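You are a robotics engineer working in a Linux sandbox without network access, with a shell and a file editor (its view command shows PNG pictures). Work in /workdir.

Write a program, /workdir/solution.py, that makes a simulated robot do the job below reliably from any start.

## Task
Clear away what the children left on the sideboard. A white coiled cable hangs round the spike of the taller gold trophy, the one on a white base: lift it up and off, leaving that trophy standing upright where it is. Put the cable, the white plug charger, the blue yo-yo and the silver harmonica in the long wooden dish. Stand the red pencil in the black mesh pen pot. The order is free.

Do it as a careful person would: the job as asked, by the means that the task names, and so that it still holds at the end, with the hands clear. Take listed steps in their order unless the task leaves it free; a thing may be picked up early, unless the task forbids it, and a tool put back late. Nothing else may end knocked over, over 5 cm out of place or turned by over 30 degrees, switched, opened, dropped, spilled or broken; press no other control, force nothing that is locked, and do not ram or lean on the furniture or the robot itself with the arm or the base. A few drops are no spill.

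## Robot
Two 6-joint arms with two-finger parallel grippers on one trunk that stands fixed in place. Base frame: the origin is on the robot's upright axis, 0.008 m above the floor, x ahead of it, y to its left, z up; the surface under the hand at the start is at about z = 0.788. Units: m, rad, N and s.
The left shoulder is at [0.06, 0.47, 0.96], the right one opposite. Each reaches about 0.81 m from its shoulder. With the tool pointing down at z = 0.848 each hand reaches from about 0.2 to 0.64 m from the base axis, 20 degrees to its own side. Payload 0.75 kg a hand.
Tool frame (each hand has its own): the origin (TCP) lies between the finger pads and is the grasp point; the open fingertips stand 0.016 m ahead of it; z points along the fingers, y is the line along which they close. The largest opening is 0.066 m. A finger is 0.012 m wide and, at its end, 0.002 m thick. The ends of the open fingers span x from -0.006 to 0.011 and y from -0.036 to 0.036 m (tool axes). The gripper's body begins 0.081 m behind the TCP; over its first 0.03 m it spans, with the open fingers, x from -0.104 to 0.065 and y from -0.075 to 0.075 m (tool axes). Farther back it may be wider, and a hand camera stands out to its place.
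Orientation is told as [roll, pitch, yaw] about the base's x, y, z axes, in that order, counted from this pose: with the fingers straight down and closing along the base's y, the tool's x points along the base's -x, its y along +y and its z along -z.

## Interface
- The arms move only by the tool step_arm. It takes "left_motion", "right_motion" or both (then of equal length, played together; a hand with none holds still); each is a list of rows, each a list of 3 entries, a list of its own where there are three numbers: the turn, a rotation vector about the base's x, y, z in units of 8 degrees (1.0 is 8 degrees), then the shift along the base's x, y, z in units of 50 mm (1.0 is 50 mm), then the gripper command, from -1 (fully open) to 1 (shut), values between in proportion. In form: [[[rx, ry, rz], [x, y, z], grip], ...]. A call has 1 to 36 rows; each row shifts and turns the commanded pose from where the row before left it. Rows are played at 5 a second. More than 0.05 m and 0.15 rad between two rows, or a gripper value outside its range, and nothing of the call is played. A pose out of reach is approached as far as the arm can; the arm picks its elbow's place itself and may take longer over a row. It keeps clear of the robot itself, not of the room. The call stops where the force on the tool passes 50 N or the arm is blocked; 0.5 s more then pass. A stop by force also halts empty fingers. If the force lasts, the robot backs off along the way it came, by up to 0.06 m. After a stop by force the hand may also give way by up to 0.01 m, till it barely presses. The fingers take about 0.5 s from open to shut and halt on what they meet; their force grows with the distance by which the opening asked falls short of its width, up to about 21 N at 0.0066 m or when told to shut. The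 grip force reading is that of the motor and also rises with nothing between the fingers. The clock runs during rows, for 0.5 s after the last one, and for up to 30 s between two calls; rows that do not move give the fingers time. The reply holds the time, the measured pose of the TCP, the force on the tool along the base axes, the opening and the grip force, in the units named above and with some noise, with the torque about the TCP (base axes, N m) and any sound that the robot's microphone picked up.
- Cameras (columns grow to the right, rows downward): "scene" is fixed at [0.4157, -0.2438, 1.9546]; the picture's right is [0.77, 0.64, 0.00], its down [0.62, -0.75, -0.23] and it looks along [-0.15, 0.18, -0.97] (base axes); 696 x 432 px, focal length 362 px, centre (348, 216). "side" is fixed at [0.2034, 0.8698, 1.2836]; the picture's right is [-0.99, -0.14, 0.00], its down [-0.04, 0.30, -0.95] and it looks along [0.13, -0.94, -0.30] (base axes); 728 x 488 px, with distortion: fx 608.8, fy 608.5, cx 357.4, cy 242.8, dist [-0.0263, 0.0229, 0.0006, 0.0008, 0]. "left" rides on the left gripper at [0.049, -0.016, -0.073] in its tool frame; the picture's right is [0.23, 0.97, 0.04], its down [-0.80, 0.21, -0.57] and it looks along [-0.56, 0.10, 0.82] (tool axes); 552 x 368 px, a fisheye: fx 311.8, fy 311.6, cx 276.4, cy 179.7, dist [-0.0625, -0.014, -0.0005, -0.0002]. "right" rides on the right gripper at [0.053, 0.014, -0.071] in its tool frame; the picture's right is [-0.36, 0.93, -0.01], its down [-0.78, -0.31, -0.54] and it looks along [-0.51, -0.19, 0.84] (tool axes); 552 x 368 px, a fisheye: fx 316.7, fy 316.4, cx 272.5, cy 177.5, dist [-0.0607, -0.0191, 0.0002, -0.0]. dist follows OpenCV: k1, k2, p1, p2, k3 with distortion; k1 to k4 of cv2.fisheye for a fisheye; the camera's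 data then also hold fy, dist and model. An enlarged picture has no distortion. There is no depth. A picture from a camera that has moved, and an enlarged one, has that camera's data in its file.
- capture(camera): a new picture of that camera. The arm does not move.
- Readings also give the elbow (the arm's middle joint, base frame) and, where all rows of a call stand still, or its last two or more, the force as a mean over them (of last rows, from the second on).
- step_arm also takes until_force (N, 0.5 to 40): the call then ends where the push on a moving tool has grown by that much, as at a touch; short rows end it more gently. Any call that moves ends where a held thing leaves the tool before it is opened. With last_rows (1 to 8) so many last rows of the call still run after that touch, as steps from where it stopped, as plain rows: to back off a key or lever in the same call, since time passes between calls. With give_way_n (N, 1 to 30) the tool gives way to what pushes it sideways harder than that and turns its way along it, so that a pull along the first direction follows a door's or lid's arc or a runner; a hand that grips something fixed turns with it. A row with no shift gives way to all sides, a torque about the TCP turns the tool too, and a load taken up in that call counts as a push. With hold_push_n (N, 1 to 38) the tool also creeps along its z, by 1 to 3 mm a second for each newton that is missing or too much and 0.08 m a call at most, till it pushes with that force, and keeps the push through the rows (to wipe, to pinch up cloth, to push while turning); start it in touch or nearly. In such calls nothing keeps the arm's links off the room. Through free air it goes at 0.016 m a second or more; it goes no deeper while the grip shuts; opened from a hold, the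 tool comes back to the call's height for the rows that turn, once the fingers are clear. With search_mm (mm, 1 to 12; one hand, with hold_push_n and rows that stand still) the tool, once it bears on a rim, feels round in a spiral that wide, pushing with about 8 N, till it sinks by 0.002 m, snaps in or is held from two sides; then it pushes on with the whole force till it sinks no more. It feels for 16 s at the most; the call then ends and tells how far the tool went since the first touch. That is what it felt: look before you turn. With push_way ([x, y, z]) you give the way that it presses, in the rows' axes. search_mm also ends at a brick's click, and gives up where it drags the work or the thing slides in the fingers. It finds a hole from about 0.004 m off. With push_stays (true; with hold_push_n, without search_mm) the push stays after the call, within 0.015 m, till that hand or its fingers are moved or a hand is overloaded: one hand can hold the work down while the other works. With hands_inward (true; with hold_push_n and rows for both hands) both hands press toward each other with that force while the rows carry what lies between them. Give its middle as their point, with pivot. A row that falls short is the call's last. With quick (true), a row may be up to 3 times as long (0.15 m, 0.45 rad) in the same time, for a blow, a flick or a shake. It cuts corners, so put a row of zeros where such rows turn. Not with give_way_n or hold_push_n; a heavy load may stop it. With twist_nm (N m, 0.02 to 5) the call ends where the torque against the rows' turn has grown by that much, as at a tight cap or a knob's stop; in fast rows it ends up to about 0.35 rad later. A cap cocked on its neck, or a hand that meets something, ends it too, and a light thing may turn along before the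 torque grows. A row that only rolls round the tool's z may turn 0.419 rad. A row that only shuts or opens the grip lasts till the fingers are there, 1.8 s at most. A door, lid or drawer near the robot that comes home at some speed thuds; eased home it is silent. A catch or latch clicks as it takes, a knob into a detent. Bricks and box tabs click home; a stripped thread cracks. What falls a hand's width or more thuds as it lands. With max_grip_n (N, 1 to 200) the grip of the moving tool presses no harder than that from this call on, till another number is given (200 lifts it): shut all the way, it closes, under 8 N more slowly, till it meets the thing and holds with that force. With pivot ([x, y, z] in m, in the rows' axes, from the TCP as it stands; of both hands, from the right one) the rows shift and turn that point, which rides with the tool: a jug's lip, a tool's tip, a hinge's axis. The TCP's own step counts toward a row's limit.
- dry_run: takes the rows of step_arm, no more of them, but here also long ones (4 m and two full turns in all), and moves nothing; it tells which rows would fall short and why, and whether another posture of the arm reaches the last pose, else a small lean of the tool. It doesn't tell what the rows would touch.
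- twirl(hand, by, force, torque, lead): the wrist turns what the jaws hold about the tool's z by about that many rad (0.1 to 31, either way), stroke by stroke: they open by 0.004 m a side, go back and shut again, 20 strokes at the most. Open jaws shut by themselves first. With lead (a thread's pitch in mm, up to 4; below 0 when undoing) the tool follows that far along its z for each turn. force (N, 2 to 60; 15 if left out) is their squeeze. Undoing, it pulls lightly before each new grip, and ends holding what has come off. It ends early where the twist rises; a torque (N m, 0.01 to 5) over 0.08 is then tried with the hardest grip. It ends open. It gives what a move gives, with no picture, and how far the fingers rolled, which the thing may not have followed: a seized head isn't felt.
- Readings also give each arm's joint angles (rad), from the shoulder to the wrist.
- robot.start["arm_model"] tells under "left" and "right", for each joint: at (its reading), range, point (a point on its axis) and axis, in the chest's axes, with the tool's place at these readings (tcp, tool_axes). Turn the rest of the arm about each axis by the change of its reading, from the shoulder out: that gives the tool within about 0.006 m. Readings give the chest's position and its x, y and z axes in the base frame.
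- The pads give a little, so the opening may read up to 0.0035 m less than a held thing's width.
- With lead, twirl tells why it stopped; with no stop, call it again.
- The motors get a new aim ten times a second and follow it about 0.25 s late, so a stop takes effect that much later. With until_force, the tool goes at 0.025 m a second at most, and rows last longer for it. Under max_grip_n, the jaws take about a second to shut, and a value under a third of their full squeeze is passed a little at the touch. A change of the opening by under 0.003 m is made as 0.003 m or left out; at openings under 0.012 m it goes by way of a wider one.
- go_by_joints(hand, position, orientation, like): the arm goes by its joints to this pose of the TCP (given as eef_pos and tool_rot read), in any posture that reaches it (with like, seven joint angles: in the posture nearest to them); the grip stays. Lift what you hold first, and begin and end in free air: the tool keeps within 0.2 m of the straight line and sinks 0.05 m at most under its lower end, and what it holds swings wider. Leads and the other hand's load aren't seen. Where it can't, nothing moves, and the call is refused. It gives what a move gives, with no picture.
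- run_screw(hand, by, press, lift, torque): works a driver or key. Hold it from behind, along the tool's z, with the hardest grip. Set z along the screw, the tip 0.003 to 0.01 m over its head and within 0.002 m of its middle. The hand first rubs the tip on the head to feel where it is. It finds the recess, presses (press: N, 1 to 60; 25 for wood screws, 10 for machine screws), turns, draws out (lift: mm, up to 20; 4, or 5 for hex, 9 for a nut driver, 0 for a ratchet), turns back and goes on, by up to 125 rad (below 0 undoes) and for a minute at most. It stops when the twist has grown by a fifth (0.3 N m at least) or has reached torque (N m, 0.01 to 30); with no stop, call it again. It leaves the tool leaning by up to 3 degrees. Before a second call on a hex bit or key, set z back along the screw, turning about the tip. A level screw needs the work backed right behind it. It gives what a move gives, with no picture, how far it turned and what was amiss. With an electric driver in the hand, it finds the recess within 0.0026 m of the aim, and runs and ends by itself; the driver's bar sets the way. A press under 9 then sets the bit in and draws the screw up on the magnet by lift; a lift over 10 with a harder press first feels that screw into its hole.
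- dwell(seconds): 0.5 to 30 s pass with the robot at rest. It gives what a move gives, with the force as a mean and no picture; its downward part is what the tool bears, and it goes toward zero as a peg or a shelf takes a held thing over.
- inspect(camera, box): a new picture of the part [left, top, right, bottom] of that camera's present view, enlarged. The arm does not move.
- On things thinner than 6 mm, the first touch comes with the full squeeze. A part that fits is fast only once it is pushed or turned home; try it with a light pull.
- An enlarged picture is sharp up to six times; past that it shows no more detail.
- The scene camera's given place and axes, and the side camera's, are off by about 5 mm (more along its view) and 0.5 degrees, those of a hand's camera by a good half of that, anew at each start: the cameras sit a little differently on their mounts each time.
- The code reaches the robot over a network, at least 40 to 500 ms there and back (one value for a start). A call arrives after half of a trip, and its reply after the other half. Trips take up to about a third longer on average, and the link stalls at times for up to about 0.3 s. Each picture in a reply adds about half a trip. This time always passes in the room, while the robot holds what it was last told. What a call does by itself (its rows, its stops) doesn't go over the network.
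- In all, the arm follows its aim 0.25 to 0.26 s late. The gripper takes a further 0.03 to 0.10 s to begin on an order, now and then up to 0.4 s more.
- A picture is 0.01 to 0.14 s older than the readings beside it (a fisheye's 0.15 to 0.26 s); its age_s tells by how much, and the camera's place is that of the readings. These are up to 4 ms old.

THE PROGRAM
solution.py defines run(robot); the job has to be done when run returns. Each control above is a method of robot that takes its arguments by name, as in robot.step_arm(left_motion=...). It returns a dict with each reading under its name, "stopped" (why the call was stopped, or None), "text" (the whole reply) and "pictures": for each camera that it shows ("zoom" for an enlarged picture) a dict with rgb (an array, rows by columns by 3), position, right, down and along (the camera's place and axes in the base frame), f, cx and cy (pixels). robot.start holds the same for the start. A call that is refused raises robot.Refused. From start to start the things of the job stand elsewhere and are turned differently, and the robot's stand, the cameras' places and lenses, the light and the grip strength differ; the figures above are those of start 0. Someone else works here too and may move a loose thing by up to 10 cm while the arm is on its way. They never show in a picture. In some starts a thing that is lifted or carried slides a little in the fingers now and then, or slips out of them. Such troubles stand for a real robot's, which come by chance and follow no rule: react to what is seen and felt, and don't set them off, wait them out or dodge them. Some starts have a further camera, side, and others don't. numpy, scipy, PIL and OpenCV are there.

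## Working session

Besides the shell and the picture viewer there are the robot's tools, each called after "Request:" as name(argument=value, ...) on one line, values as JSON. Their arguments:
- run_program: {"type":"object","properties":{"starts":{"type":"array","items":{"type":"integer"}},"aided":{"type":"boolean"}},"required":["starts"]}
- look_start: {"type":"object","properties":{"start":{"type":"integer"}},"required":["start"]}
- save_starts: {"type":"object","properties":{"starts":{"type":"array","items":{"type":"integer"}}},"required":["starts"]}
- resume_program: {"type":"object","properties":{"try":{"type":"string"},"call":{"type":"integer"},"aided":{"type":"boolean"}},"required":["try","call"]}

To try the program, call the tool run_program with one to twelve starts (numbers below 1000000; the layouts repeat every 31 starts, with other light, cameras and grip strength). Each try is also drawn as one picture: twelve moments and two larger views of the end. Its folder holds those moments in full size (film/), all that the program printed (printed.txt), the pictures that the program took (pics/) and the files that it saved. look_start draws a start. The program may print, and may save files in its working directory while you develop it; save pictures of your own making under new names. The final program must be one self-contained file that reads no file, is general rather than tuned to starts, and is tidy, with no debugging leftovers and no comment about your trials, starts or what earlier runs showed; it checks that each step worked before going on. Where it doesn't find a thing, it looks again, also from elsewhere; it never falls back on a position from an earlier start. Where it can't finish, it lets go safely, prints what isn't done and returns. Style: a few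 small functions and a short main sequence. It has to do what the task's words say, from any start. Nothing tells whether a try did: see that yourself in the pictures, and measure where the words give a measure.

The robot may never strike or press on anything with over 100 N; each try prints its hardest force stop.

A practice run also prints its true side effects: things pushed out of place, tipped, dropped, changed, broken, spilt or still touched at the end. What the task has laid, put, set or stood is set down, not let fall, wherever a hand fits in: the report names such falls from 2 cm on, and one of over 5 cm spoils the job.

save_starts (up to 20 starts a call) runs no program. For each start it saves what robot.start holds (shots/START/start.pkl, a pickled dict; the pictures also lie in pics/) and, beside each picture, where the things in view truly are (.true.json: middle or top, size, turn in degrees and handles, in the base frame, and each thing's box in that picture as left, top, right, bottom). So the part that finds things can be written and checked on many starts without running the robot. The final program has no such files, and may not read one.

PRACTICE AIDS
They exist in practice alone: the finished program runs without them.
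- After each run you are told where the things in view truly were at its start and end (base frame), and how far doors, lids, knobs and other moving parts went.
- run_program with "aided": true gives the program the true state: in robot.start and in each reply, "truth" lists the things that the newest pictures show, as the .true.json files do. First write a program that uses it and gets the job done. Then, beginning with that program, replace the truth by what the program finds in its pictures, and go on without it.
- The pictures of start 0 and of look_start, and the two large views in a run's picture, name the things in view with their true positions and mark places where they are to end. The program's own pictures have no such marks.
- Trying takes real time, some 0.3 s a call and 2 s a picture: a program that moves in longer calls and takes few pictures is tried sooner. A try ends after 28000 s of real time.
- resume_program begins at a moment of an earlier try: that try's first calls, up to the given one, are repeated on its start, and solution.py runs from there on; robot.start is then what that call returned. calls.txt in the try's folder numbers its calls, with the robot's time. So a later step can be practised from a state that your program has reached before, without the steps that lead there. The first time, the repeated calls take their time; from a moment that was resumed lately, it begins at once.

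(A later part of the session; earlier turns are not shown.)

View /workdir/view/m1.png

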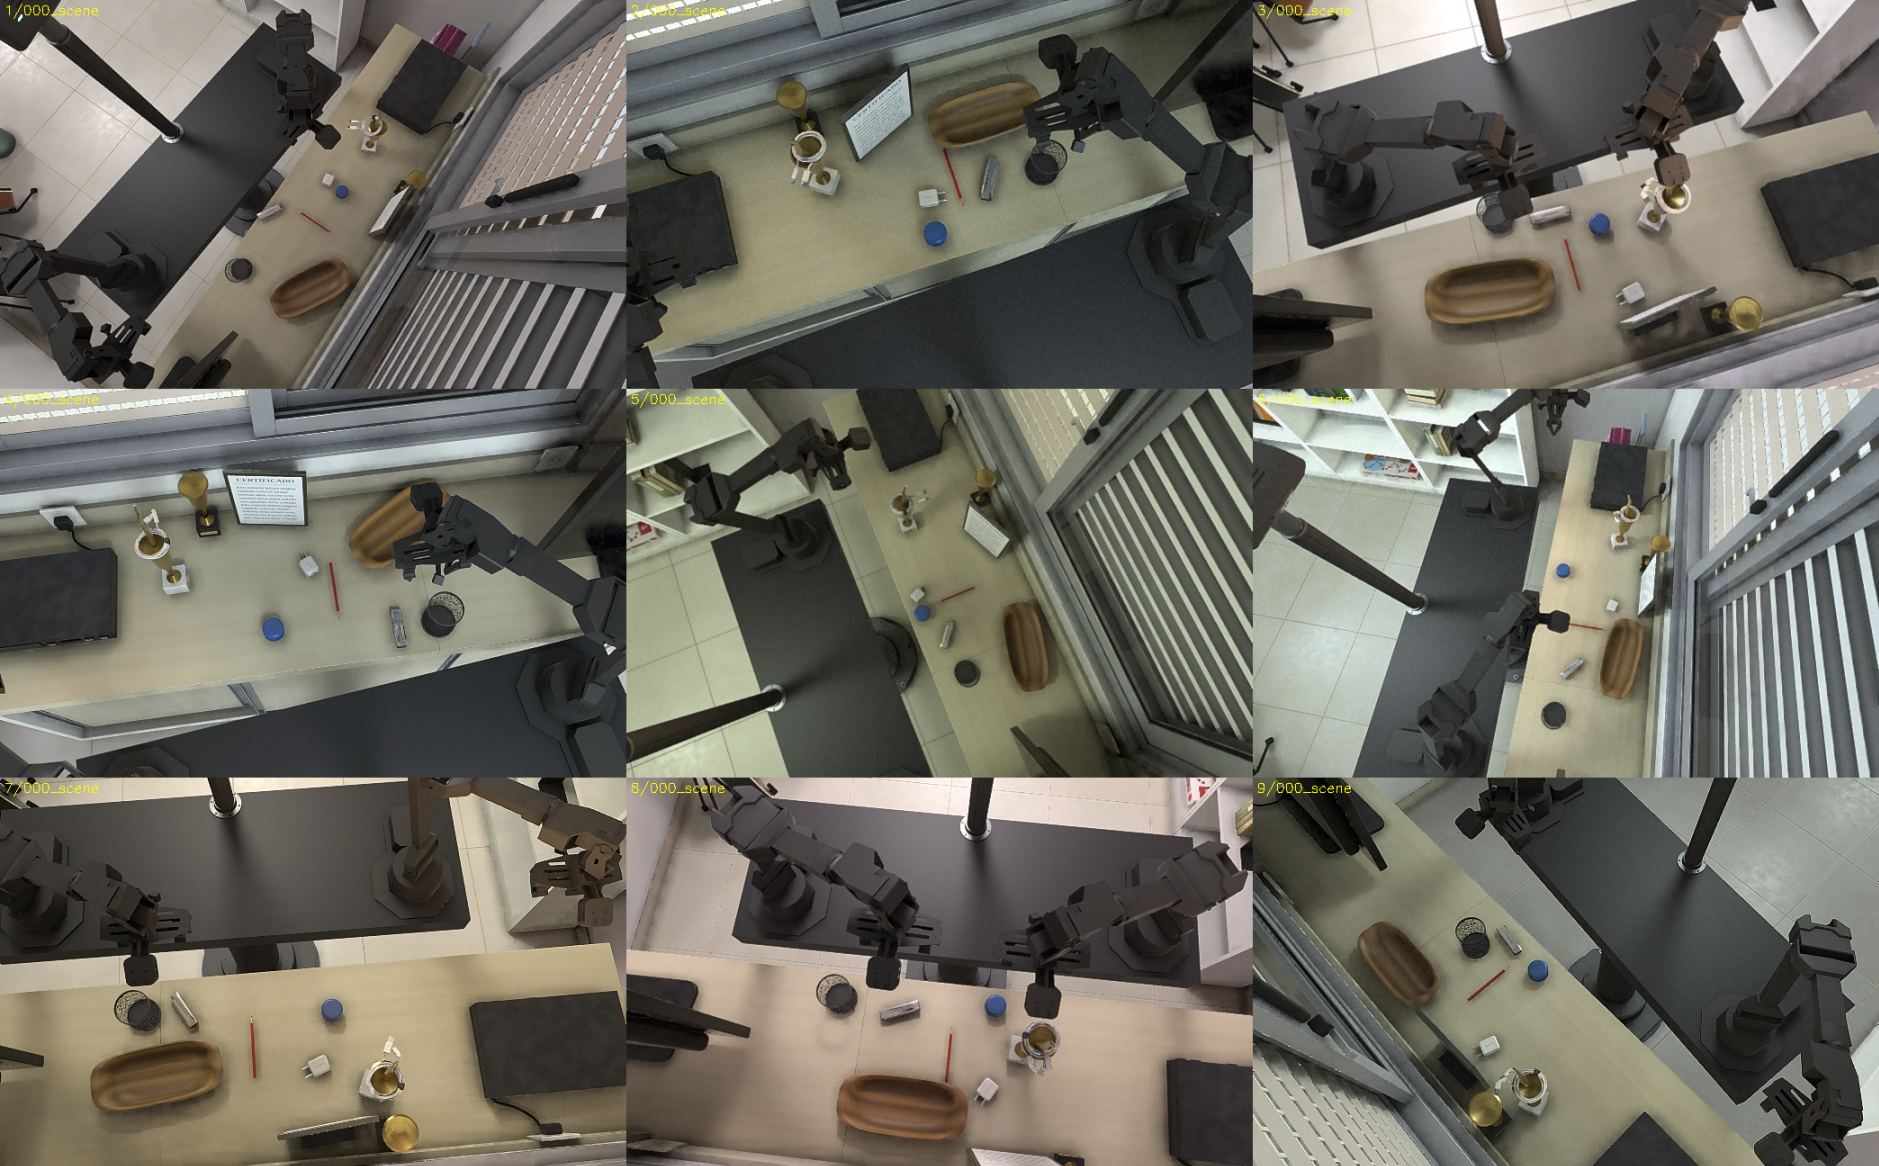

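View /workdir/view/m2.png

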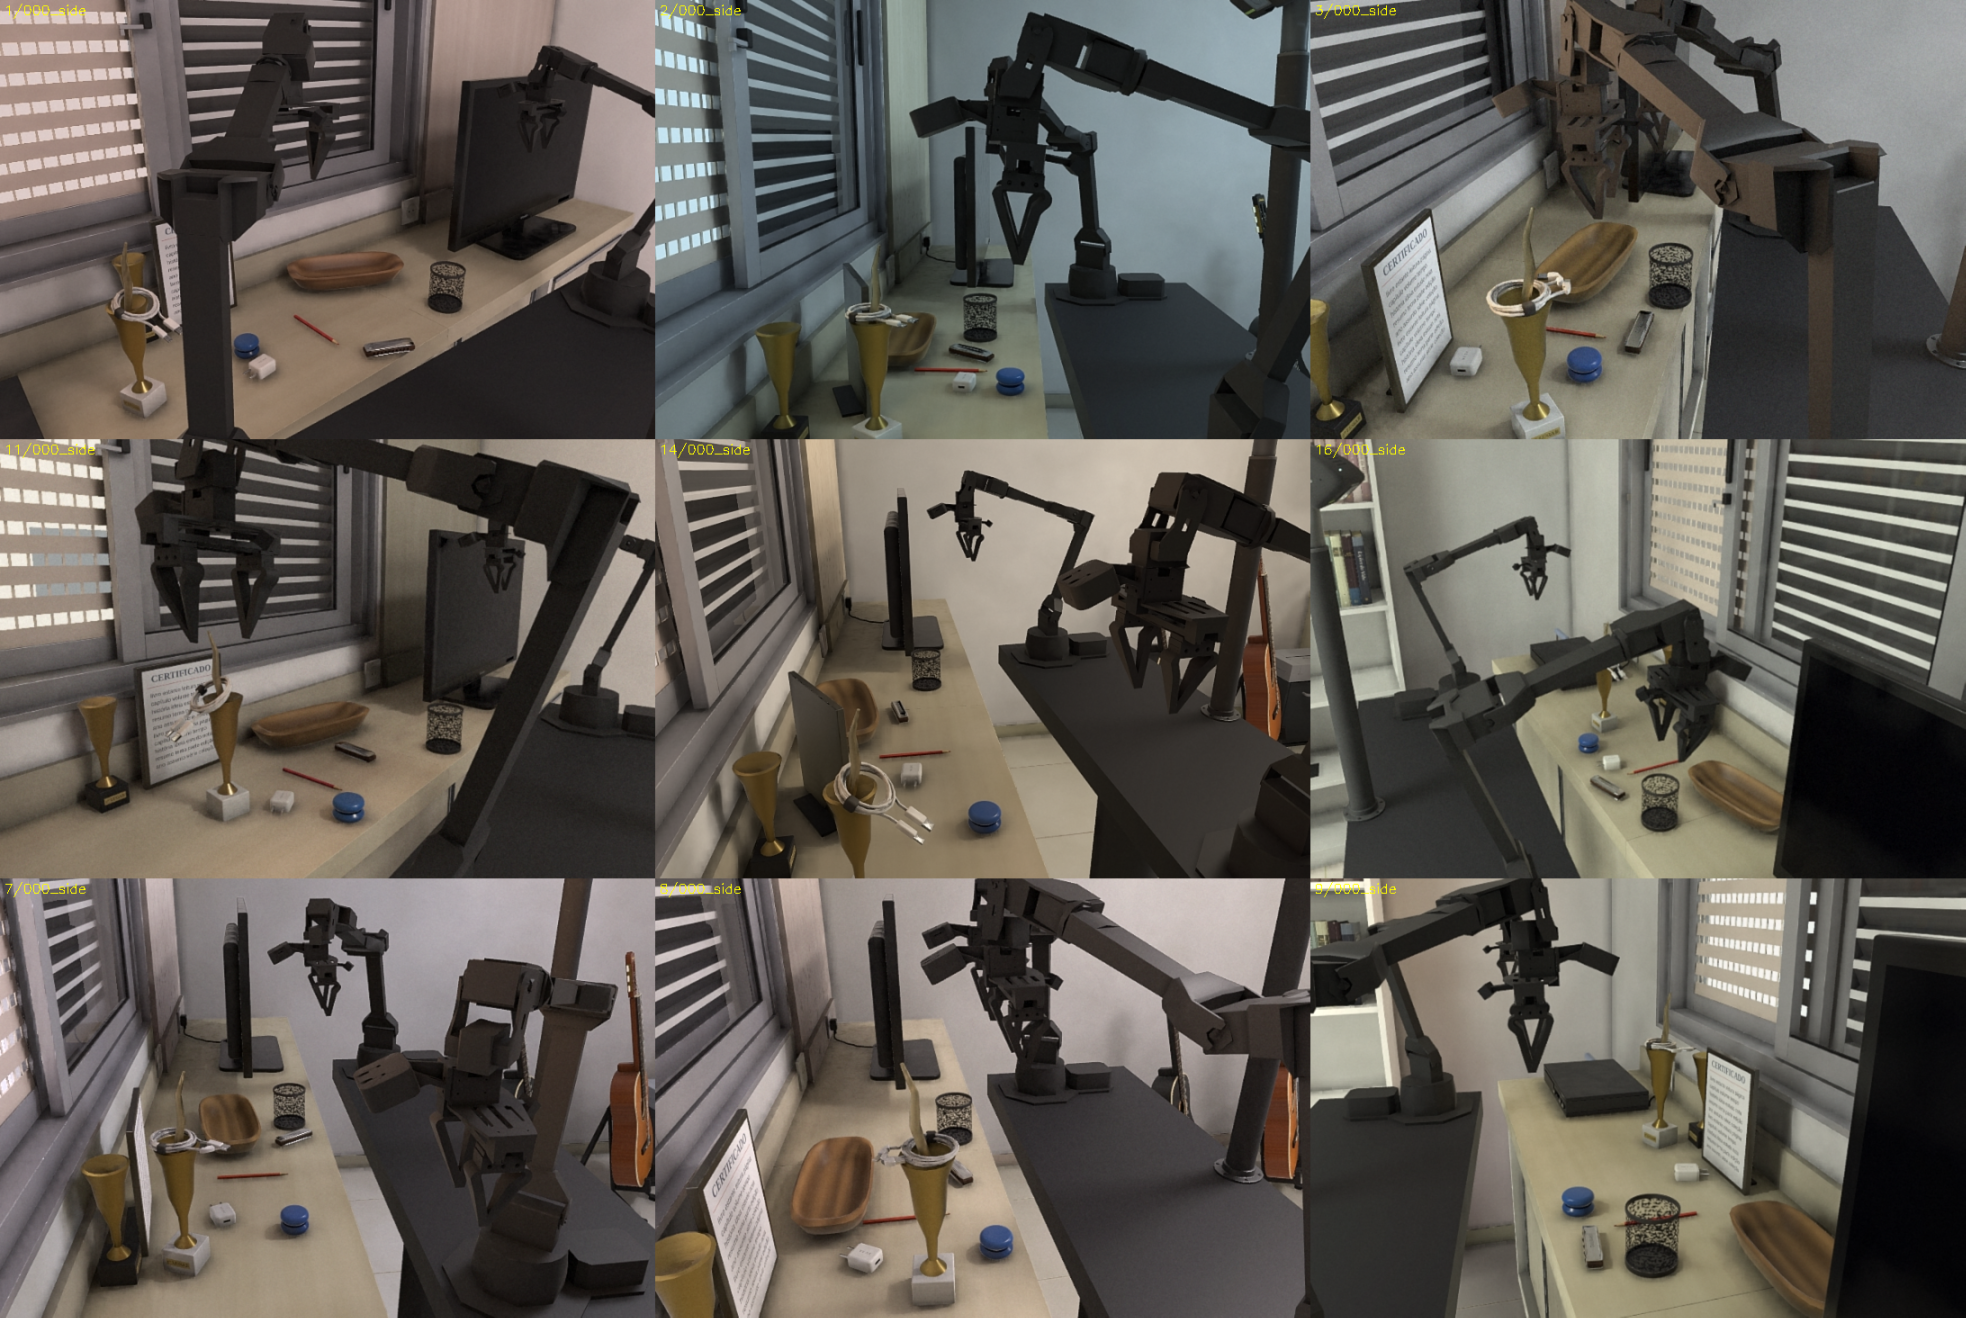

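```bash
cd /workdir; cat > dev/common.py <<'E'
import json,pickle,glob,os
import numpy as np
def starts(): return sorted(int(os.path.basename(os.path.dirname(p))) for p in glob.glob('/workdir/shots/*/start.pkl'))
def load(s): return pickle.load(open(f'/workdir/shots/{s}/start.pkl','rb'))
def truth(s):
    t={}
    for f in glob.glob(f'/workdir/shots/{s}/pics/*.true.json'):
        for o in json.load(open(f))['things']:
            n=o['name']
            if n=='trophy' and o['size'][2]<0.25: n='small trophy'
            t[n]=o
    return t
E
cd dev; python3 -c "
from common import *
np.set_printoptions(precision=2,suppress=True,linewidth=250)
for s in starts():
    d=load(s); t=truth(s); p=d['pictures']['scene']
    print(s,np.array(d['left_eef_pos']),np.array(d['left_tool_rot']),np.array(d['right_eef_pos']),np.array(d['right_tool_rot']),p['position'],p['f'],p['rgb'].shape[:2],p.get('model'),d['arm_model']['left']['point'][1],d['chest position'][2],d['pictures']['left']['rgb'].shape[:2],d['pictures']['left']['f'],d['pictures']['left'].get('model'))
for s in starts():
    t=truth(s)
    print(s,*[n[:6]+str(np.array(t[n]['centre'][:2])) for n in ['trophy','yo-yo','plug charger','coloured pencil','harmonica','pen pot','carved wooden dish'] if n in t], t['coiled cable'].get('tilt','flex'),t['trophy']['foot_top_z'],[t[n]['tilt'] for n in ['yo-yo','plug charger','harmonica']])
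print(sorted({n for s in starts() for n in truth(s)}))
"
```

```text
0 [0.27 0.1  1.13] [0.01 0.01 0.  ] [ 0.29 -0.2   1.13] [-0.01  0.01  0.  ] [ 0.42 -0.24  1.95] 361.8 (432, 696) None [0.06, 0.47, 0.0] 0.96 (368, 552) 311.8 fisheye
1 [0.29 0.21 1.2 ] [0.01 0.01 0.  ] [ 0.3  -0.47  1.16] [-0.    0.01 -0.01] [ 0.52 -0.03  2.02] 352.3 (432, 696) None [0.06, 0.47, 0.0] 0.9599 (368, 552) 328.0 fisheye
2 [0.3  0.47 1.16] [0.   0.01 0.  ] [ 0.29 -0.2   1.21] [-0.01  0.01  0.  ] [0.05 0.1  2.02] 593.5 (432, 696) None [0.06, 0.47, 0.0] 0.9599 (368, 552) 328.6 fisheye
3 [0.31 0.17 1.13] [0.01 0.01 0.  ] [ 0.28 -0.08  1.13] [-0.01  0.01  0.  ] [ 0.58 -0.08  1.89] 478.0 (432, 696) None [0.06, 0.47, 0.0] 0.96 (368, 552) 315.5 fisheye
4 [0.27 0.64 1.13] [-0.02  0.02  0.  ] [ 0.31 -0.17  1.13] [-0.01  0.01  0.  ] [-0.02  0.11  2.03] 593.5 (432, 696) None [0.06, 0.47, 0.0] 0.96 (368, 552) 339.9 fisheye
5 [0.3  0.47 1.16] [0.   0.01 0.  ] [ 0.3  -0.47  1.16] [-0.    0.01  0.  ] [ 0.36 -0.05  2.04] 383.7 (432, 696) None [0.06, 0.47, 0.0] 0.96 (368, 552) 335.6 fisheye
6 [0.25 0.66 1.13] [-0.02  0.02  0.  ] [ 0.28 -0.09  1.14] [-0.01  0.01  0.  ] [ 0.41 -0.25  1.98] 336.2 (432, 696) None [0.06, 0.47, 0.0] 0.9599 (368, 552) 328.3 fisheye
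7 [0.24 0.67 1.12] [-0.02  0.02  0.  ] [ 0.28 -0.08  1.13] [-0.01  0.01  0.  ] [0.63 0.17 2.03] 572.8 (432, 696) None [0.06, 0.47, 0.0] 0.9599 (368, 552) 327.8 fisheye
8 [0.27 0.11 1.14] [ 0.01  0.01 -0.  ] [ 0.26 -0.13  1.14] [-0.01  0.01  0.  ] [ 0.5  -0.03  1.87] 472.5 (432, 696) None [0.06, 0.47, 0.0] 0.9601 (368, 552) 340.5 fisheye
9 [0.27 0.64 1.12] [-0.02  0.02  0.  ] [ 0.3  -0.19  1.13] [-0.01  0.01  0.  ] [0.64 0.48 2.04] 530.7 (432, 696) None [0.06, 0.47, 0.0] 0.9601 (368, 552) 317.6 fisheye
10 [0.3  0.47 1.16] [0.   0.01 0.  ] [ 0.3  -0.47  1.16] [ 0.    0.01 -0.  ] [ 0.44 -0.09  1.99] 464.9 (432, 696) None [0.06, 0.47, 0.0] 0.9599 (368, 552) 327.3 fisheye
11 [0.3  0.47 1.16] [0.   0.01 0.  ] [ 0.3  -0.47  1.16] [ 0.    0.01 -0.  ] [0.58 0.08 2.  ] 477.8 (432, 696) None [0.06, 0.47, 0.0] 0.9601 (368, 552) 325.7 fisheye
12 [0.29 0.05 1.12] [ 0.01  0.01 -0.  ] [ 0.26 -0.13  1.12] [-0.01  0.01  0.  ] [0.35 0.03 1.9 ] 389.9 (432, 696) None [0.06, 0.47, 0.0] 0.9601 (368, 552) 303.2 fisheye
13 [0.28 0.62 1.12] [-0.02  0.02  0.  ] [ 0.28 -0.22  1.12] [-0.01  0.01 -0.  ] [0.7  0.39 2.04] 542.1 (432, 696) None [0.06, 0.47, 0.0] 0.9599 (368, 552) 330.8 fisheye
14 [0.3  0.47 1.16] [0.   0.01 0.  ] [ 0.3  -0.47  1.16] [-0.    0.01  0.  ] [ 0.69 -0.03  2.04] 508.1 (432, 696) None [0.06, 0.47, 0.0] 0.9599 (368, 552) 326.6 fisheye
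15 [0.3  0.47 1.16] [-0.    0.01 -0.  ] [ 0.3  -0.47  1.16] [-0.    0.01 -0.  ] [0.18 0.18 1.98] 477.7 (432, 696) None [0.06, 0.47, 0.0] 0.96 (368, 552) 330.0 fisheye
16 [0.3  0.47 1.16] [0.   0.01 0.  ] [ 0.3  -0.47  1.16] [-0.    0.01 -0.01] [ 0.62 -0.01  2.05] 551.4 (432, 696) None [0.06, 0.47, 0.0] 0.96 (368, 552) 340.4 fisheye
17 [0.21 0.69 1.14] [-0.02  0.02 -0.  ] [ 0.3  -0.47  1.16] [0.   0.01 0.  ] [0.62 0.14 2.09] 416.5 (432, 696) None [0.0601, 0.47, 0.0] 0.9601 (368, 552) 327.3 fisheye
18 [0.28 0.62 1.12] [-0.01  0.02  0.  ] [ 0.31 -0.17  1.12] [-0.01  0.    0.  ] [0.28 0.51 2.01] 593.5 (432, 696) None [0.06, 0.47, 0.0] 0.96 (368, 552) 322.0 fisheye
19 [0.3  0.47 1.16] [ 0.    0.01 -0.  ] [ 0.3  -0.47  1.16] [ 0.    0.01 -0.  ] [0.4  0.1  2.02] 537.3 (432, 696) None [0.06, 0.47, 0.0] 0.9601 (368, 552) 332.0 fisheye
20 [0.3  0.47 1.16] [0.   0.01 0.  ] [ 0.3  -0.47  1.16] [ 0.    0.01 -0.  ] [ 0.58 -0.24  2.01] 337.1 (432, 696) None [0.06, 0.47, 0.0] 0.96 (368, 552) 338.0 fisheye
21 [0.23 0.68 1.12] [-0.02  0.02  0.  ] [ 0.28 -0.08  1.13] [-0.01  0.01  0.  ] [0.7  0.36 2.04] 569.8 (432, 696) None [0.06, 0.47, 0.0] 0.9601 (368, 552) 313.9 fisheye
22 [0.26 0.65 1.12] [-0.01  0.02  0.  ] [ 0.27 -0.11  1.13] [-0.01  0.01  0.  ] [0.29 0.14 2.03] 593.5 (432, 696) None [0.06, 0.47, 0.0] 0.9599 (368, 552) 342.6 fisheye
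23 [0.23 0.68 1.12] [-0.02  0.02  0.  ] [ 0.28 -0.07  1.13] [-0.01  0.01  0.  ] [0.46 0.15 2.05] 516.8 (432, 696) None [0.06, 0.47, 0.0] 0.9601 (368, 552) 326.6 fisheye
24 [0.3  0.47 1.16] [0.   0.01 0.  ] [ 0.3  -0.47  1.16] [-0.    0.01 -0.  ] [0.63 0.02 2.05] 562.2 (432, 696) None [0.06, 0.47, 0.0] 0.96 (368, 552) 343.2 fisheye
25 [0.27 0.64 1.12] [-0.02  0.02  0.  ] [ 0.3  -0.18  1.13] [-0.01  0.01  0.  ] [0.47 0.12 2.06] 405.0 (432, 696) None [0.06, 0.47, 0.0] 0.96 (368, 552) 322.2 fisheye
26 [0.27 0.1  1.12] [0.01 0.01 0.  ] [ 0.26 -0.13  1.12] [-0.01  0.01  0.  ] [ 0.51 -0.43  2.22] 585.8 (432, 696) None [0.06, 0.47, 0.0] 0.96 (368, 552) 313.0 fisheye
27 [0.3  0.47 1.16] [0.   0.01 0.  ] [ 0.29 -0.41  1.16] [0.   0.01 0.  ] [0.   0.05 1.99] 559.8 (432, 696) None [0.06, 0.47, 0.0] 0.9601 (368, 552) 341.3 fisheye
28 [0.37 0.67 1.12] [-0.02  0.03  0.  ] [ 0.33 -0.26  1.13] [-0.01  0.01  0.  ] [0.65 0.28 2.  ] 508.2 (432, 696) None [0.06, 0.47, 0.0] 0.9601 (368, 552) 331.2 fisheye
29 [0.3  0.47 1.16] [-0.    0.01  0.  ] [ 0.3  -0.47  1.16] [-0.    0.01  0.  ] [0.11 0.06 2.  ] 523.4 (432, 696) None [0.06, 0.47, 0.0] 0.96 (368, 552) 321.9 fisheye
30 [0.3  0.47 1.16] [0.   0.01 0.  ] [ 0.3  -0.47  1.16] [0.   0.01 0.  ] [ 0.56 -0.04  1.99] 472.1 (432, 696) None [0.06, 0.47, 0.0] 0.96 (368, 552) 321.5 fisheye
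31 [0.27 0.11 1.13] [0.01 0.01 0.  ] [ 0.31 -0.17  1.13] [-0.01  0.01 -0.  ] [ 0.6  -0.11  1.93] 427.0 (432, 696) None [0.06, 0.47, 0.0] 0.9601 (368, 552) 319.4 fisheye
32 [0.3 0.2 1.2] [ 0.01  0.01 -0.  ] [ 0.3  -0.47  1.16] [-0.    0.01 -0.01] [0.26 0.06 2.03] 506.5 (432, 696) None [0.06, 0.47, 0.0] 0.9601 (368, 552) 314.2 fisheye
33 [0.3  0.47 1.16] [0.   0.01 0.  ] [ 0.25 -0.15  1.21] [-0.01  0.    0.  ] [0.66 0.19 2.  ] 593.5 (432, 696) None [0.06, 0.47, 0.0] 0.9599 (368, 552) 322.5 fisheye
35 [0.27 0.64 1.13] [-0.02  0.02  0.  ] [ 0.3  -0.19  1.13] [-0.01  0.01  0.  ] [0.43 0.55 2.03] 528.0 (432, 696) None [0.06, 0.47, 0.0] 0.96 (368, 552) 317.0 fisheye
36 [0.3  0.47 1.16] [0.   0.01 0.  ] [ 0.3  -0.47  1.16] [-0.    0.01  0.  ] [ 0.05 -0.04  1.97] 508.3 (432, 696) None [0.06, 0.47, 0.0] 0.9601 (368, 552) 320.6 fisheye
37 [0.25 0.66 1.13] [-0.02  0.02  0.  ] [ 0.28 -0.08  1.14] [-0.01  0.01  0.  ] [ 0.54 -0.18  1.99] 412.9 (432, 696) None [0.06, 0.47, 0.0] 0.9601 (368, 552) 333.1 fisheye
38 [0.24 0.67 1.15] [-0.02  0.02  0.  ] [ 0.28 -0.08  1.13] [-0.01  0.01  0.  ] [ 0.43 -0.07  2.04] 486.3 (432, 696) None [0.06, 0.47, 0.0] 0.9601 (368, 552) 322.1 fisheye
39 [0.27 0.64 1.13] [-0.01  0.03  0.  ] [ 0.26 -0.12  1.14] [-0.01  0.01  0.  ] [0.61 0.31 1.97] 548.6 (432, 696) None [0.06, 0.47, 0.0] 0.96 (368, 552) 328.6 fisheye
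0 trophy[0.43 0.29] yo-yo[0.28 0.03] plug c[0.41 0.14] colour[ 0.43 -0.04] harmon[ 0.34 -0.13] pen po[ 0.34 -0.33] carved[ 0.49 -0.26] flex [0.787, 1.134] [0, 0, 0]
1 trophy[0.43 0.44] yo-yo[0.46 0.23] plug c[0.39 0.24] colour[0.44 0.07] harmon[ 0.29 -0.  ] pen po[ 0.34 -0.24] carved[ 0.59 -0.13] 21 [0.787, 1.103] [0, 0, 0]
2 trophy[0.51 0.22] yo-yo[0.29 0.02] plug c[ 0.38 -0.01] colour[ 0.41 -0.07] harmon[ 0.38 -0.15] pen po[ 0.36 -0.28] carved[ 0.53 -0.2 ] 0 [0.786, 1.111] [0, 0, 0]
3 trophy[0.4  0.23] yo-yo[0.37 0.1 ] plug c[0.56 0.1 ] colour[0.43 0.  ] harmon[ 0.3  -0.01] pen po[ 0.26 -0.14] carved[ 0.43 -0.21] flex [0.804, 1.134] [0, 0, 0]
4 trophy[0.55 0.34] yo-yo[0.37 0.13] plug c[0.52 0.01] colour[ 0.44 -0.04] harmon[ 0.3  -0.16] pen po[ 0.3  -0.26] carved[ 0.56 -0.24] flex [0.798, 1.138] [0, 0, 0]
5 trophy[0.44 0.39] yo-yo[0.36 0.07] plug c[0.38 0.14] colour[0.5  0.08] harmon[ 0.41 -0.04] pen po[ 0.42 -0.18] carved[ 0.64 -0.18] 0 [0.791, 1.117] [0, 0, 0]
6 trophy[0.55 0.38] yo-yo[0.34 0.22] plug c[0.55 0.11] colour[0.45 0.01] harmon[ 0.42 -0.16] pen po[ 0.38 -0.32] carved[ 0.59 -0.1 ] flex [0.804, 1.145] [0, 0, 0]
7 trophy[0.56 0.32] yo-yo[0.37 0.24] plug c[0.51 0.18] colour[0.44 0.04] harmon[ 0.34 -0.13] pen po[ 0.34 -0.23] carved[ 0.5  -0.18] flex [0.79, 1.134] [0, 0, 0]
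8 trophy[0.39 0.16] yo-yo[0.29 0.09] plug c[0.5  0.08] colour[ 0.42 -0.01] harmon[ 0.32 -0.15] pen po[ 0.31 -0.3 ] carved[ 0.55 -0.11] flex [0.8, 1.149] [0, 0, 0]
9 trophy[0.59 0.29] yo-yo[0.37 0.  ] plug c[0.61 0.1 ] colour[ 0.5  -0.06] harmon[ 0.38 -0.13] pen po[ 0.47 -0.17] carved[ 0.67 -0.24] flex [0.791, 1.135] [0, 0, 0]
10 trophy[0.55 0.21] yo-yo[0.38 0.27] plug c[0.33 0.11] colour[0.44 0.  ] harmon[ 0.32 -0.09] pen po[ 0.46 -0.34] carved[ 0.58 -0.09] 0 [0.8, 1.141] [0, 0, 0]
11 trophy[0.52 0.28] yo-yo[0.34 0.17] plug c[0.45 0.22] colour[0.47 0.1 ] harmon[ 0.47 -0.06] pen po[ 0.33 -0.21] carved[ 0.62 -0.11] 35 [0.794, 1.113] [0, 0, 0]
12 trophy[0.44 0.19] yo-yo[0.26 0.18] plug c[ 0.36 -0.  ] colour[ 0.4  -0.06] harmon[ 0.31 -0.15] pen po[ 0.28 -0.36] carved[ 0.5  -0.17] flex [0.796, 1.125] [0, 0, 0]
13 trophy[0.42 0.19] yo-yo[0.33 0.19] plug c[ 0.58 -0.01] colour[ 0.45 -0.06] harmon[ 0.35 -0.12] pen po[ 0.34 -0.37] carved[ 0.61 -0.29] flex [0.797, 1.123] [0, 0, 0]
14 trophy[0.63 0.36] yo-yo[0.42 0.22] plug c[0.53 0.06] colour[ 0.51 -0.04] harmon[ 0.53 -0.23] pen po[ 0.44 -0.4 ] carved[ 0.66 -0.22] 30 [0.804, 1.12] [0, 0, 0]
15 trophy[0.57 0.36] yo-yo[0.37 0.25] plug c[0.45 0.15] colour[ 0.45 -0.01] harmon[ 0.44 -0.24] pen po[ 0.44 -0.36] carved[ 0.63 -0.13] 0 [0.803, 1.119] [0, 0, 0]
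16 trophy[0.43 0.24] yo-yo[0.35 0.14] plug c[0.37 0.04] colour[ 0.48 -0.01] harmon[ 0.33 -0.06] pen po[ 0.4  -0.21] carved[ 0.6  -0.23] 22 [0.801, 1.127] [0, 0, 0]
17 trophy[0.56 0.35] yo-yo[0.34 0.32] plug c[0.49 0.23] colour[0.48 0.1 ] harmon[0.38 0.04] pen po[ 0.34 -0.22] carved[ 0.57 -0.04] flex [0.804, 1.149] [0, 0, 0]
18 trophy[0.48 0.11] yo-yo[0.34 0.18] plug c[0.39 0.09] colour[ 0.45 -0.06] harmon[ 0.41 -0.2 ] pen po[ 0.38 -0.32] carved[ 0.6  -0.24] flex [0.789, 1.125] [0, 0, 0]
19 trophy[0.41 0.29] yo-yo[0.34 0.18] plug c[0.43 0.13] colour[0.45 0.07] harmon[ 0.38 -0.04] pen po[ 0.39 -0.25] carved[ 0.59 -0.02] 0 [0.804, 1.123] [0, 0, 0]
20 trophy[0.49 0.35] yo-yo[0.43 0.09] plug c[0.55 0.14] colour[0.54 0.03] harmon[ 0.52 -0.15] pen po[ 0.49 -0.34] carved[ 0.7  -0.18] 0 [0.792, 1.118] [0, 0, 0]
21 trophy[0.55 0.25] yo-yo[0.37 0.27] plug c[0.49 0.15] colour[0.44 0.07] harmon[ 0.29 -0.02] pen po[ 0.33 -0.17] carved[ 0.59 -0.17] flex [0.797, 1.134] [0, 0, 0]
22 trophy[0.51 0.16] yo-yo[0.37 0.08] plug c[0.4  0.24] colour[ 0.43 -0.  ] harmon[ 0.36 -0.12] pen po[ 0.36 -0.26] carved[ 0.57 -0.1 ] flex [0.798, 1.127] [0, 0, 0]
23 trophy[0.53 0.22] yo-yo[0.28 0.14] plug c[0.42 0.25] colour[0.41 0.01] harmon[ 0.37 -0.06] pen po[ 0.27 -0.09] carved[ 0.51 -0.09] flex [0.792, 1.137] [0, 0, 0]
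24 trophy[0.44 0.36] yo-yo[0.37 0.07] plug c[0.52 0.2 ] colour[0.46 0.  ] harmon[ 0.42 -0.08] pen po[ 0.38 -0.22] carved[ 0.64 -0.19] 25 [0.788, 1.113] [0, 0, 0]
25 trophy[0.52 0.36] yo-yo[0.3 0.1] plug c[0.44 0.2 ] colour[ 0.44 -0.03] harmon[ 0.27 -0.15] pen po[ 0.36 -0.4 ] carved[ 0.53 -0.21] flex [0.789, 1.13] [0, 0, 0]
26 trophy[0.44 0.27] yo-yo[0.25 0.09] plug c[0.33 0.12] colour[0.4  0.04] harmon[ 0.29 -0.08] pen po[ 0.32 -0.25] carved[ 0.49 -0.16] flex [0.795, 1.122] [0, 0, 0]
27 trophy[0.51 0.34] yo-yo[0.33 0.27] plug c[0.31 0.02] colour[ 0.42 -0.01] harmon[ 0.31 -0.07] pen po[ 0.33 -0.31] carved[ 0.53 -0.21] 0 [0.798, 1.115] [0, 0, 0]
28 trophy[0.53 0.09] yo-yo[ 0.3  -0.01] plug c[0.41 0.12] colour[ 0.43 -0.03] harmon[ 0.3  -0.19] pen po[ 0.38 -0.38] carved[ 0.53 -0.14] flex [0.789, 1.133] [0, 0, 0]
29 trophy[0.41 0.21] yo-yo[0.38 0.03] plug c[0.48 0.05] colour[ 0.46 -0.03] harmon[ 0.32 -0.01] pen po[ 0.35 -0.22] carved[ 0.65 -0.13] 0 [0.789, 1.111] [0, 0, 0]
30 trophy[0.5  0.22] yo-yo[0.28 0.07] plug c[0.42 0.16] colour[0.42 0.04] harmon[ 0.29 -0.08] pen po[ 0.31 -0.24] carved[ 0.58 -0.12] 25 [0.8, 1.115] [0, 0, 0]
31 trophy[0.43 0.29] yo-yo[0.28 0.03] plug c[0.41 0.14] colour[ 0.43 -0.04] harmon[ 0.34 -0.13] pen po[ 0.34 -0.33] carved[ 0.49 -0.26] flex [0.787, 1.134] [0, 0, 0]
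32 trophy[0.43 0.44] yo-yo[0.46 0.23] plug c[0.39 0.24] colour[0.44 0.07] harmon[ 0.29 -0.  ] pen po[ 0.34 -0.24] carved[ 0.59 -0.13] 25 [0.787, 1.103] [0, 0, 0]
33 trophy[0.51 0.22] yo-yo[0.29 0.02] plug c[ 0.38 -0.01] colour[ 0.41 -0.07] harmon[ 0.38 -0.15] pen po[ 0.36 -0.28] carved[ 0.53 -0.2 ] 0 [0.786, 1.111] [0, 0, 0]
35 trophy[0.55 0.34] yo-yo[0.37 0.13] plug c[0.52 0.01] colour[ 0.44 -0.04] harmon[ 0.3  -0.16] pen po[ 0.3  -0.26] carved[ 0.56 -0.24] flex [0.798, 1.138] [0, 0, 0]
36 trophy[0.44 0.39] yo-yo[0.36 0.07] plug c[0.38 0.14] colour[0.5  0.08] harmon[ 0.41 -0.04] pen po[ 0.42 -0.18] carved[ 0.64 -0.18] 0 [0.791, 1.117] [0, 0, 0]
37 trophy[0.55 0.38] yo-yo[0.34 0.22] plug c[0.55 0.11] colour[0.45 0.01] harmon[ 0.42 -0.16] pen po[ 0.38 -0.32] carved[ 0.59 -0.1 ] flex [0.804, 1.145] [0, 0, 0]
38 trophy[0.56 0.32] yo-yo[0.37 0.24] plug c[0.51 0.18] colour[0.44 0.04] harmon[ 0.34 -0.13] pen po[ 0.34 -0.23] carved[ 0.5  -0.18] flex [0.79, 1.134] [0, 0, 0]
39 trophy[0.39 0.16] yo-yo[0.29 0.09] plug c[0.5  0.08] colour[ 0.42 -0.01] harmon[ 0.32 -0.15] pen po[ 0.31 -0.3 ] carved[ 0.55 -0.11] flex [0.8, 1.149] [0, 0, 0]
['carved wooden dish', 'coiled cable', 'coloured pencil', 'disc player', 'disc player cord', 'disc player eject button', 'disc player play button', 'disc player plug', 'disc player power button', 'disc tray', 'framed certificate', 'harmonica', 'pen pot', 'plug charger', 'small trophy', 'television', 'trophy', 'yo-yo']
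```

```bash
cd /workdir; cat > solution.py <<'E'
import numpy as np, pickle, time
from scipy.spatial.transform import Rotation as Rot
DOWN=np.diag([-1.,1,-1])
def pose(r,h): return np.array(r[h+'_eef_pos']), Rot.from_euler('xyz',r[h+'_tool_rot']).as_matrix()@DOWN
def proj(p,X):
    d=np.array(X)-p['position']; z=d@p['along']
    return np.array([p['cx']+p['f']*(d@p['right'])/z,p['cy']+p['f']*(d@p['down'])/z])
def run(robot):
    log=[]
    r=robot.start
    print(r.keys()); print(dir(robot))
    T={}
    for o in r['truth']:
        if o['name']=='trophy' and o['size'][2]<.25: continue
        T[o['name']]=o
    print(r['truth'])
    cmd={h:pose(r,h) for h in('left','right')}
    def move(h,p,R,g=-1,**kw):
        p0,R0=cmd[h]; d=np.array(p)-p0; w=Rot.from_matrix(R@R0.T).as_rotvec()
        n=int(max(1,np.ceil(np.linalg.norm(d)/.04),np.ceil(np.linalg.norm(w)/.13)))
        rows=[[list(w/n/np.radians(8)),list(d/n/.05),g]]*n
        t=time.time()
        r=robot.step_arm(**{h+'_motion':rows},**kw)
        cmd[h]=(np.array(p),R)
        pm,Rm=pose(r,h)
        print(h,'to',np.round(p,3),'err',np.round((pm-p)*1000,1),np.round(np.degrees(Rot.from_matrix(Rm@R.T).as_rotvec()),2),'F',r[h+'_wrist_force'],'w',r[h+'_gripper_width'],r['stopped'],list(r['pictures']),'t',r['t'],round(time.time()-t,1))
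        return r
    def keep(tag,r):
        log.append((tag,r)); return r
    sc=r['pictures']['scene']
    r=move('left',[.27,.1,1.25],DOWN); print(r['text'])
    move('left',[.27,.1,1.25],DOWN)
    move('left',[.27,.1,1.25],DOWN)
    move('left',[.25,.55,1.25],DOWN)
    move('right',[.27,-.2,1.25],DOWN)
    move('right',[.22,-.35,1.2],DOWN)
    t=time.time()
    keep('scene',robot.capture(camera='scene')); print('cap',time.time()-t)
    for name,half in(('coiled cable',58),('plug charger',58),('harmonica',58),('coloured pencil',174)):
        u=proj(sc,T[name]['centre'])
        t=time.time()
        r=keep('zoom'+name,robot.inspect(camera='scene',box=[int(u[0]-half),int(u[1]-half*.62),int(u[0]+half),int(u[1]+half*.62)]))
        print(time.time()-t,r['text'],{k:(v if k!='rgb' else v.shape) for k,v in r['pictures']['zoom'].items()})
    u=proj(sc,T['coiled cable']['centre'])
    r=keep('zsq',robot.inspect(camera='scene',box=[u[0]-35,u[1]-35,u[0]+35,u[1]+35]))
    print({k:(v if k!='rgb' else v.shape) for k,v in r['pictures']['zoom'].items()})
    u=proj(robot.start['pictures']['side'],T['coiled cable']['centre'])
    r=keep('zside',robot.inspect(camera='side',box=[u[0]-80,u[1]-120,u[0]+80,u[1]+40]))
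    move('left',[.27,.25,1.25],DOWN)
    keep('l',robot.capture(camera='left'))
    r=keep('lz',robot.inspect(camera='left',box=[138,92,414,276]))
    print({k:(v if k!='rgb' else v.shape) for k,v in r['pictures']['zoom'].items()})
    y=np.array(T['yo-yo']['centre'])
    move('left',y+[0,0,.3],DOWN); keep('l',robot.capture(camera='left'))
    move('left',y+[0,0,.15],DOWN); keep('l',robot.capture(camera='left'))
    move('left',y+[0,0,.07],DOWN); keep('l',robot.capture(camera='left'))
    move('left',y+[0,0,.07],DOWN,1); keep('l',robot.capture(camera='left'))
    move('left',y+[0.05,0.06,.05],DOWN,1)
    for k in range(12):
        r=move('left',y+[0.05,0.06,.025-k*.003],DOWN,1)
    keep('l',robot.capture(camera='left'))
    keep('s',robot.capture(camera='side'))
    move('left',y+[0.05,0.06,.05],DOWN,1)
    r=move('left',y+[0.05,0.06,-.02],DOWN,1,until_force=3); print(r['text'])
    r=move('left',y+[0.05,0.06,-.02],DOWN,1)
    r=move('left',y+[0.05,0.06,.1],DOWN,1)
    pickle.dump(log,open('log.pkl','wb'))
E
```

```text
(no output)
```

Request:
run_program(starts=[0], aided=true)

```text
start 0: the program ran to its end; ended at 39 s after 43 calls; force stops 2, the hardest at 70 N; side effects: yoyo is still touched; picture: runs/003_start0/film.png
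truly, at the start (base frame, m): coiled cable middle [0.43, 0.278, 1.018]; carved wooden dish middle [0.492, -0.257, 0.81], turned -109.0 degrees; plug charger middle [0.412, 0.14, 0.799], turned -130.0 degrees; yo-yo middle [0.282, 0.027, 0.805], turned 94.0 degrees; harmonica middle [0.335, -0.134, 0.798], turned -171.0 degrees; coloured pencil middle [0.435, -0.036, 0.791], turned -90.0 degrees; pen pot middle [0.338, -0.326, 0.836], turned 122.0 degrees; trophy middle [0.428, 0.289, 0.961], turned -85.0 degrees; framed certificate middle [0.675, 0.117, 0.912], turned -92.0 degrees
truly, at the end (base frame, m): coiled cable middle [0.429, 0.276, 1.018]; carved wooden dish middle [0.492, -0.257, 0.81], turned -109.0 degrees; plug charger middle [0.412, 0.14, 0.799], turned -130.0 degrees; yo-yo middle [0.333, 0.071, 0.952], turned 95.0 degrees; harmonica middle [0.335, -0.134, 0.798], turned -171.0 degrees; coloured pencil middle [0.435, -0.036, 0.791], turned -90.0 degrees; pen pot middle [0.338, -0.326, 0.836], turned 122.0 degrees; trophy middle [0.428, 0.289, 0.961], turned -85.0 degrees; framed certificate middle [0.675, 0.117, 0.912], turned -92.0 degrees; trophy middle [0.658, 0.262, 0.891], turned -90.0 degrees
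truly, parts that move: disc player play button slides from 0 (shut) to 3 (open) mm: -0 at the start, -0 to -0 on the way, -0 at the end; disc player power button slides from 0 (shut) to 3 (open) mm: -0 at the start, -0 to -0 on the way, -0 at the end; disc player eject button slides from 0 (shut) to 3 (open) mm: -0 at the start, -0 to -0 on the way, -0 at the end; sideboard second sliding door slides from 0 (shut) to 580 (open) mm: 0 at the start, 0 to 0 on the way, 0 at the end
8.7 2.7
left to [0.332 0.087 0.812] err [  1.2 -14.7  -5.9] [-3.73 -2.29 -0.19] F [-4.2, 4.8, 23.8] w 0.0517 None [] t 29.6 2.9
left to [0.332 0.087 0.809] err [  1.6 -15.3  -2.9] [-3.9  -2.41 -0.08] F [-3.7, 4.6, 29.3] w 0.0517 None [] t 30.5 2.9
left to [0.332 0.087 0.806] err [  2.  -15.7   0. ] [-4.01 -2.52 -0.09] F [-4.5, 6.9, 32.7] w 0.0517 None [] t 31.4 3.2
left to [0.332 0.087 0.803] err [  2.1 -15.8   3. ] [-4.01 -2.58 -0.09] F [-5.4, 7.4, 38.2] w 0.0517 None [] t 32.3 3.0
left to [0.332 0.087 0.8  ] err [  2.1 -15.8   6. ] [-4.12 -2.58  0.02] F [-12.5, 17.1, 42.9] w 0.0517 None [] t 33.1 3.1
left to [0.332 0.087 0.797] err [  2.5 -16.1   9.4] [-4.12 -2.7   0.07] F [1.3, -2.5, 0.5] w 0.0515 stopped in row 1 (left hand): the force on the tool passed its limit at 54 N (the readings are from after the stop); the commanded pose is now the measured one [] t 34.3 3.9
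left to [0.332 0.087 0.855] err [ -0.3 -11.7  -6.5] [-2.81 -1.78  0.01] F [-2.3, 1.4, -8.9] w 0.0515 None [] t 35.9 3.9
left to [0.332 0.087 0.785] err [  0.4 -12.5  64. ] [-2.98 -1.89  0.07] F [2.9, -3.6, -1.2] w 0.0515 stopped in row 1 (left hand): the force on the tool changed by as much as was asked; the commanded pose now lies on the row's line, as far along as the tool got [] t 37.1 3.8
t: 37.1
left_eef_pos: [0.3324, 0.0745, 0.849]
left_tool_rot: [-0.052, -0.033, 0.002]
left_wrist_force: [2.9, -3.6, -1.2]
left_ft_torque: [-0.1, 0.05, 0.02]
left_gripper_width: 0.0515
left_grasp_force: 21.1
left_joint angles: [0.967, 0.529, 0.0, 1.529, 0.003, 1.023, 0.965]
left_elbow: [0.175, 0.3031, 1.189]
right_eef_pos: [0.2287, -0.3479, 1.1745]
right_tool_rot: [0.0, 0.004, 0.0]
right_wrist_force: [-1.3, -1.1, -5.1]
right_ft_torque: [0.2, -0.27, 0.01]
right_gripper_width: 0.0659
right_grasp_force: 0.0
right_joint angles: [0.623, -0.419, 0.0, 1.593, 0.003, 1.972, 0.625]
right_elbow: [0.0051, -0.5091, 1.258]
left joints allow a turn about the tool's z of: [4.014, -2.094]
chest position: [-0.0, -0.0002, 0.9599]
chest axes: [[1.0, 0.0, 0.0], [0.0, 1.0, 0.0], [0.0, 0.0, 1.0]]
stops so far: 2, the hardest at 70 N
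stopped in row 1 (left hand): the force on the tool changed by as much as was asked; the commanded pose now lies on the row's line, as far along as the tool got
left to [0.332 0.087 0.785] err [  0.4 -12.5  64. ] [-2.98 -1.89  0.07] F [3.0, -4.7, 0.2] w 0.0515 None [] t 38.0 2.8
left to [0.332 0.087 0.905] err [  0.3 -12.6  47.5] [-1.49 -0.92  0.1 ] F [-0.1, 1.3, -7.4] w 0.0515 None [] t 39.3 4.6
```

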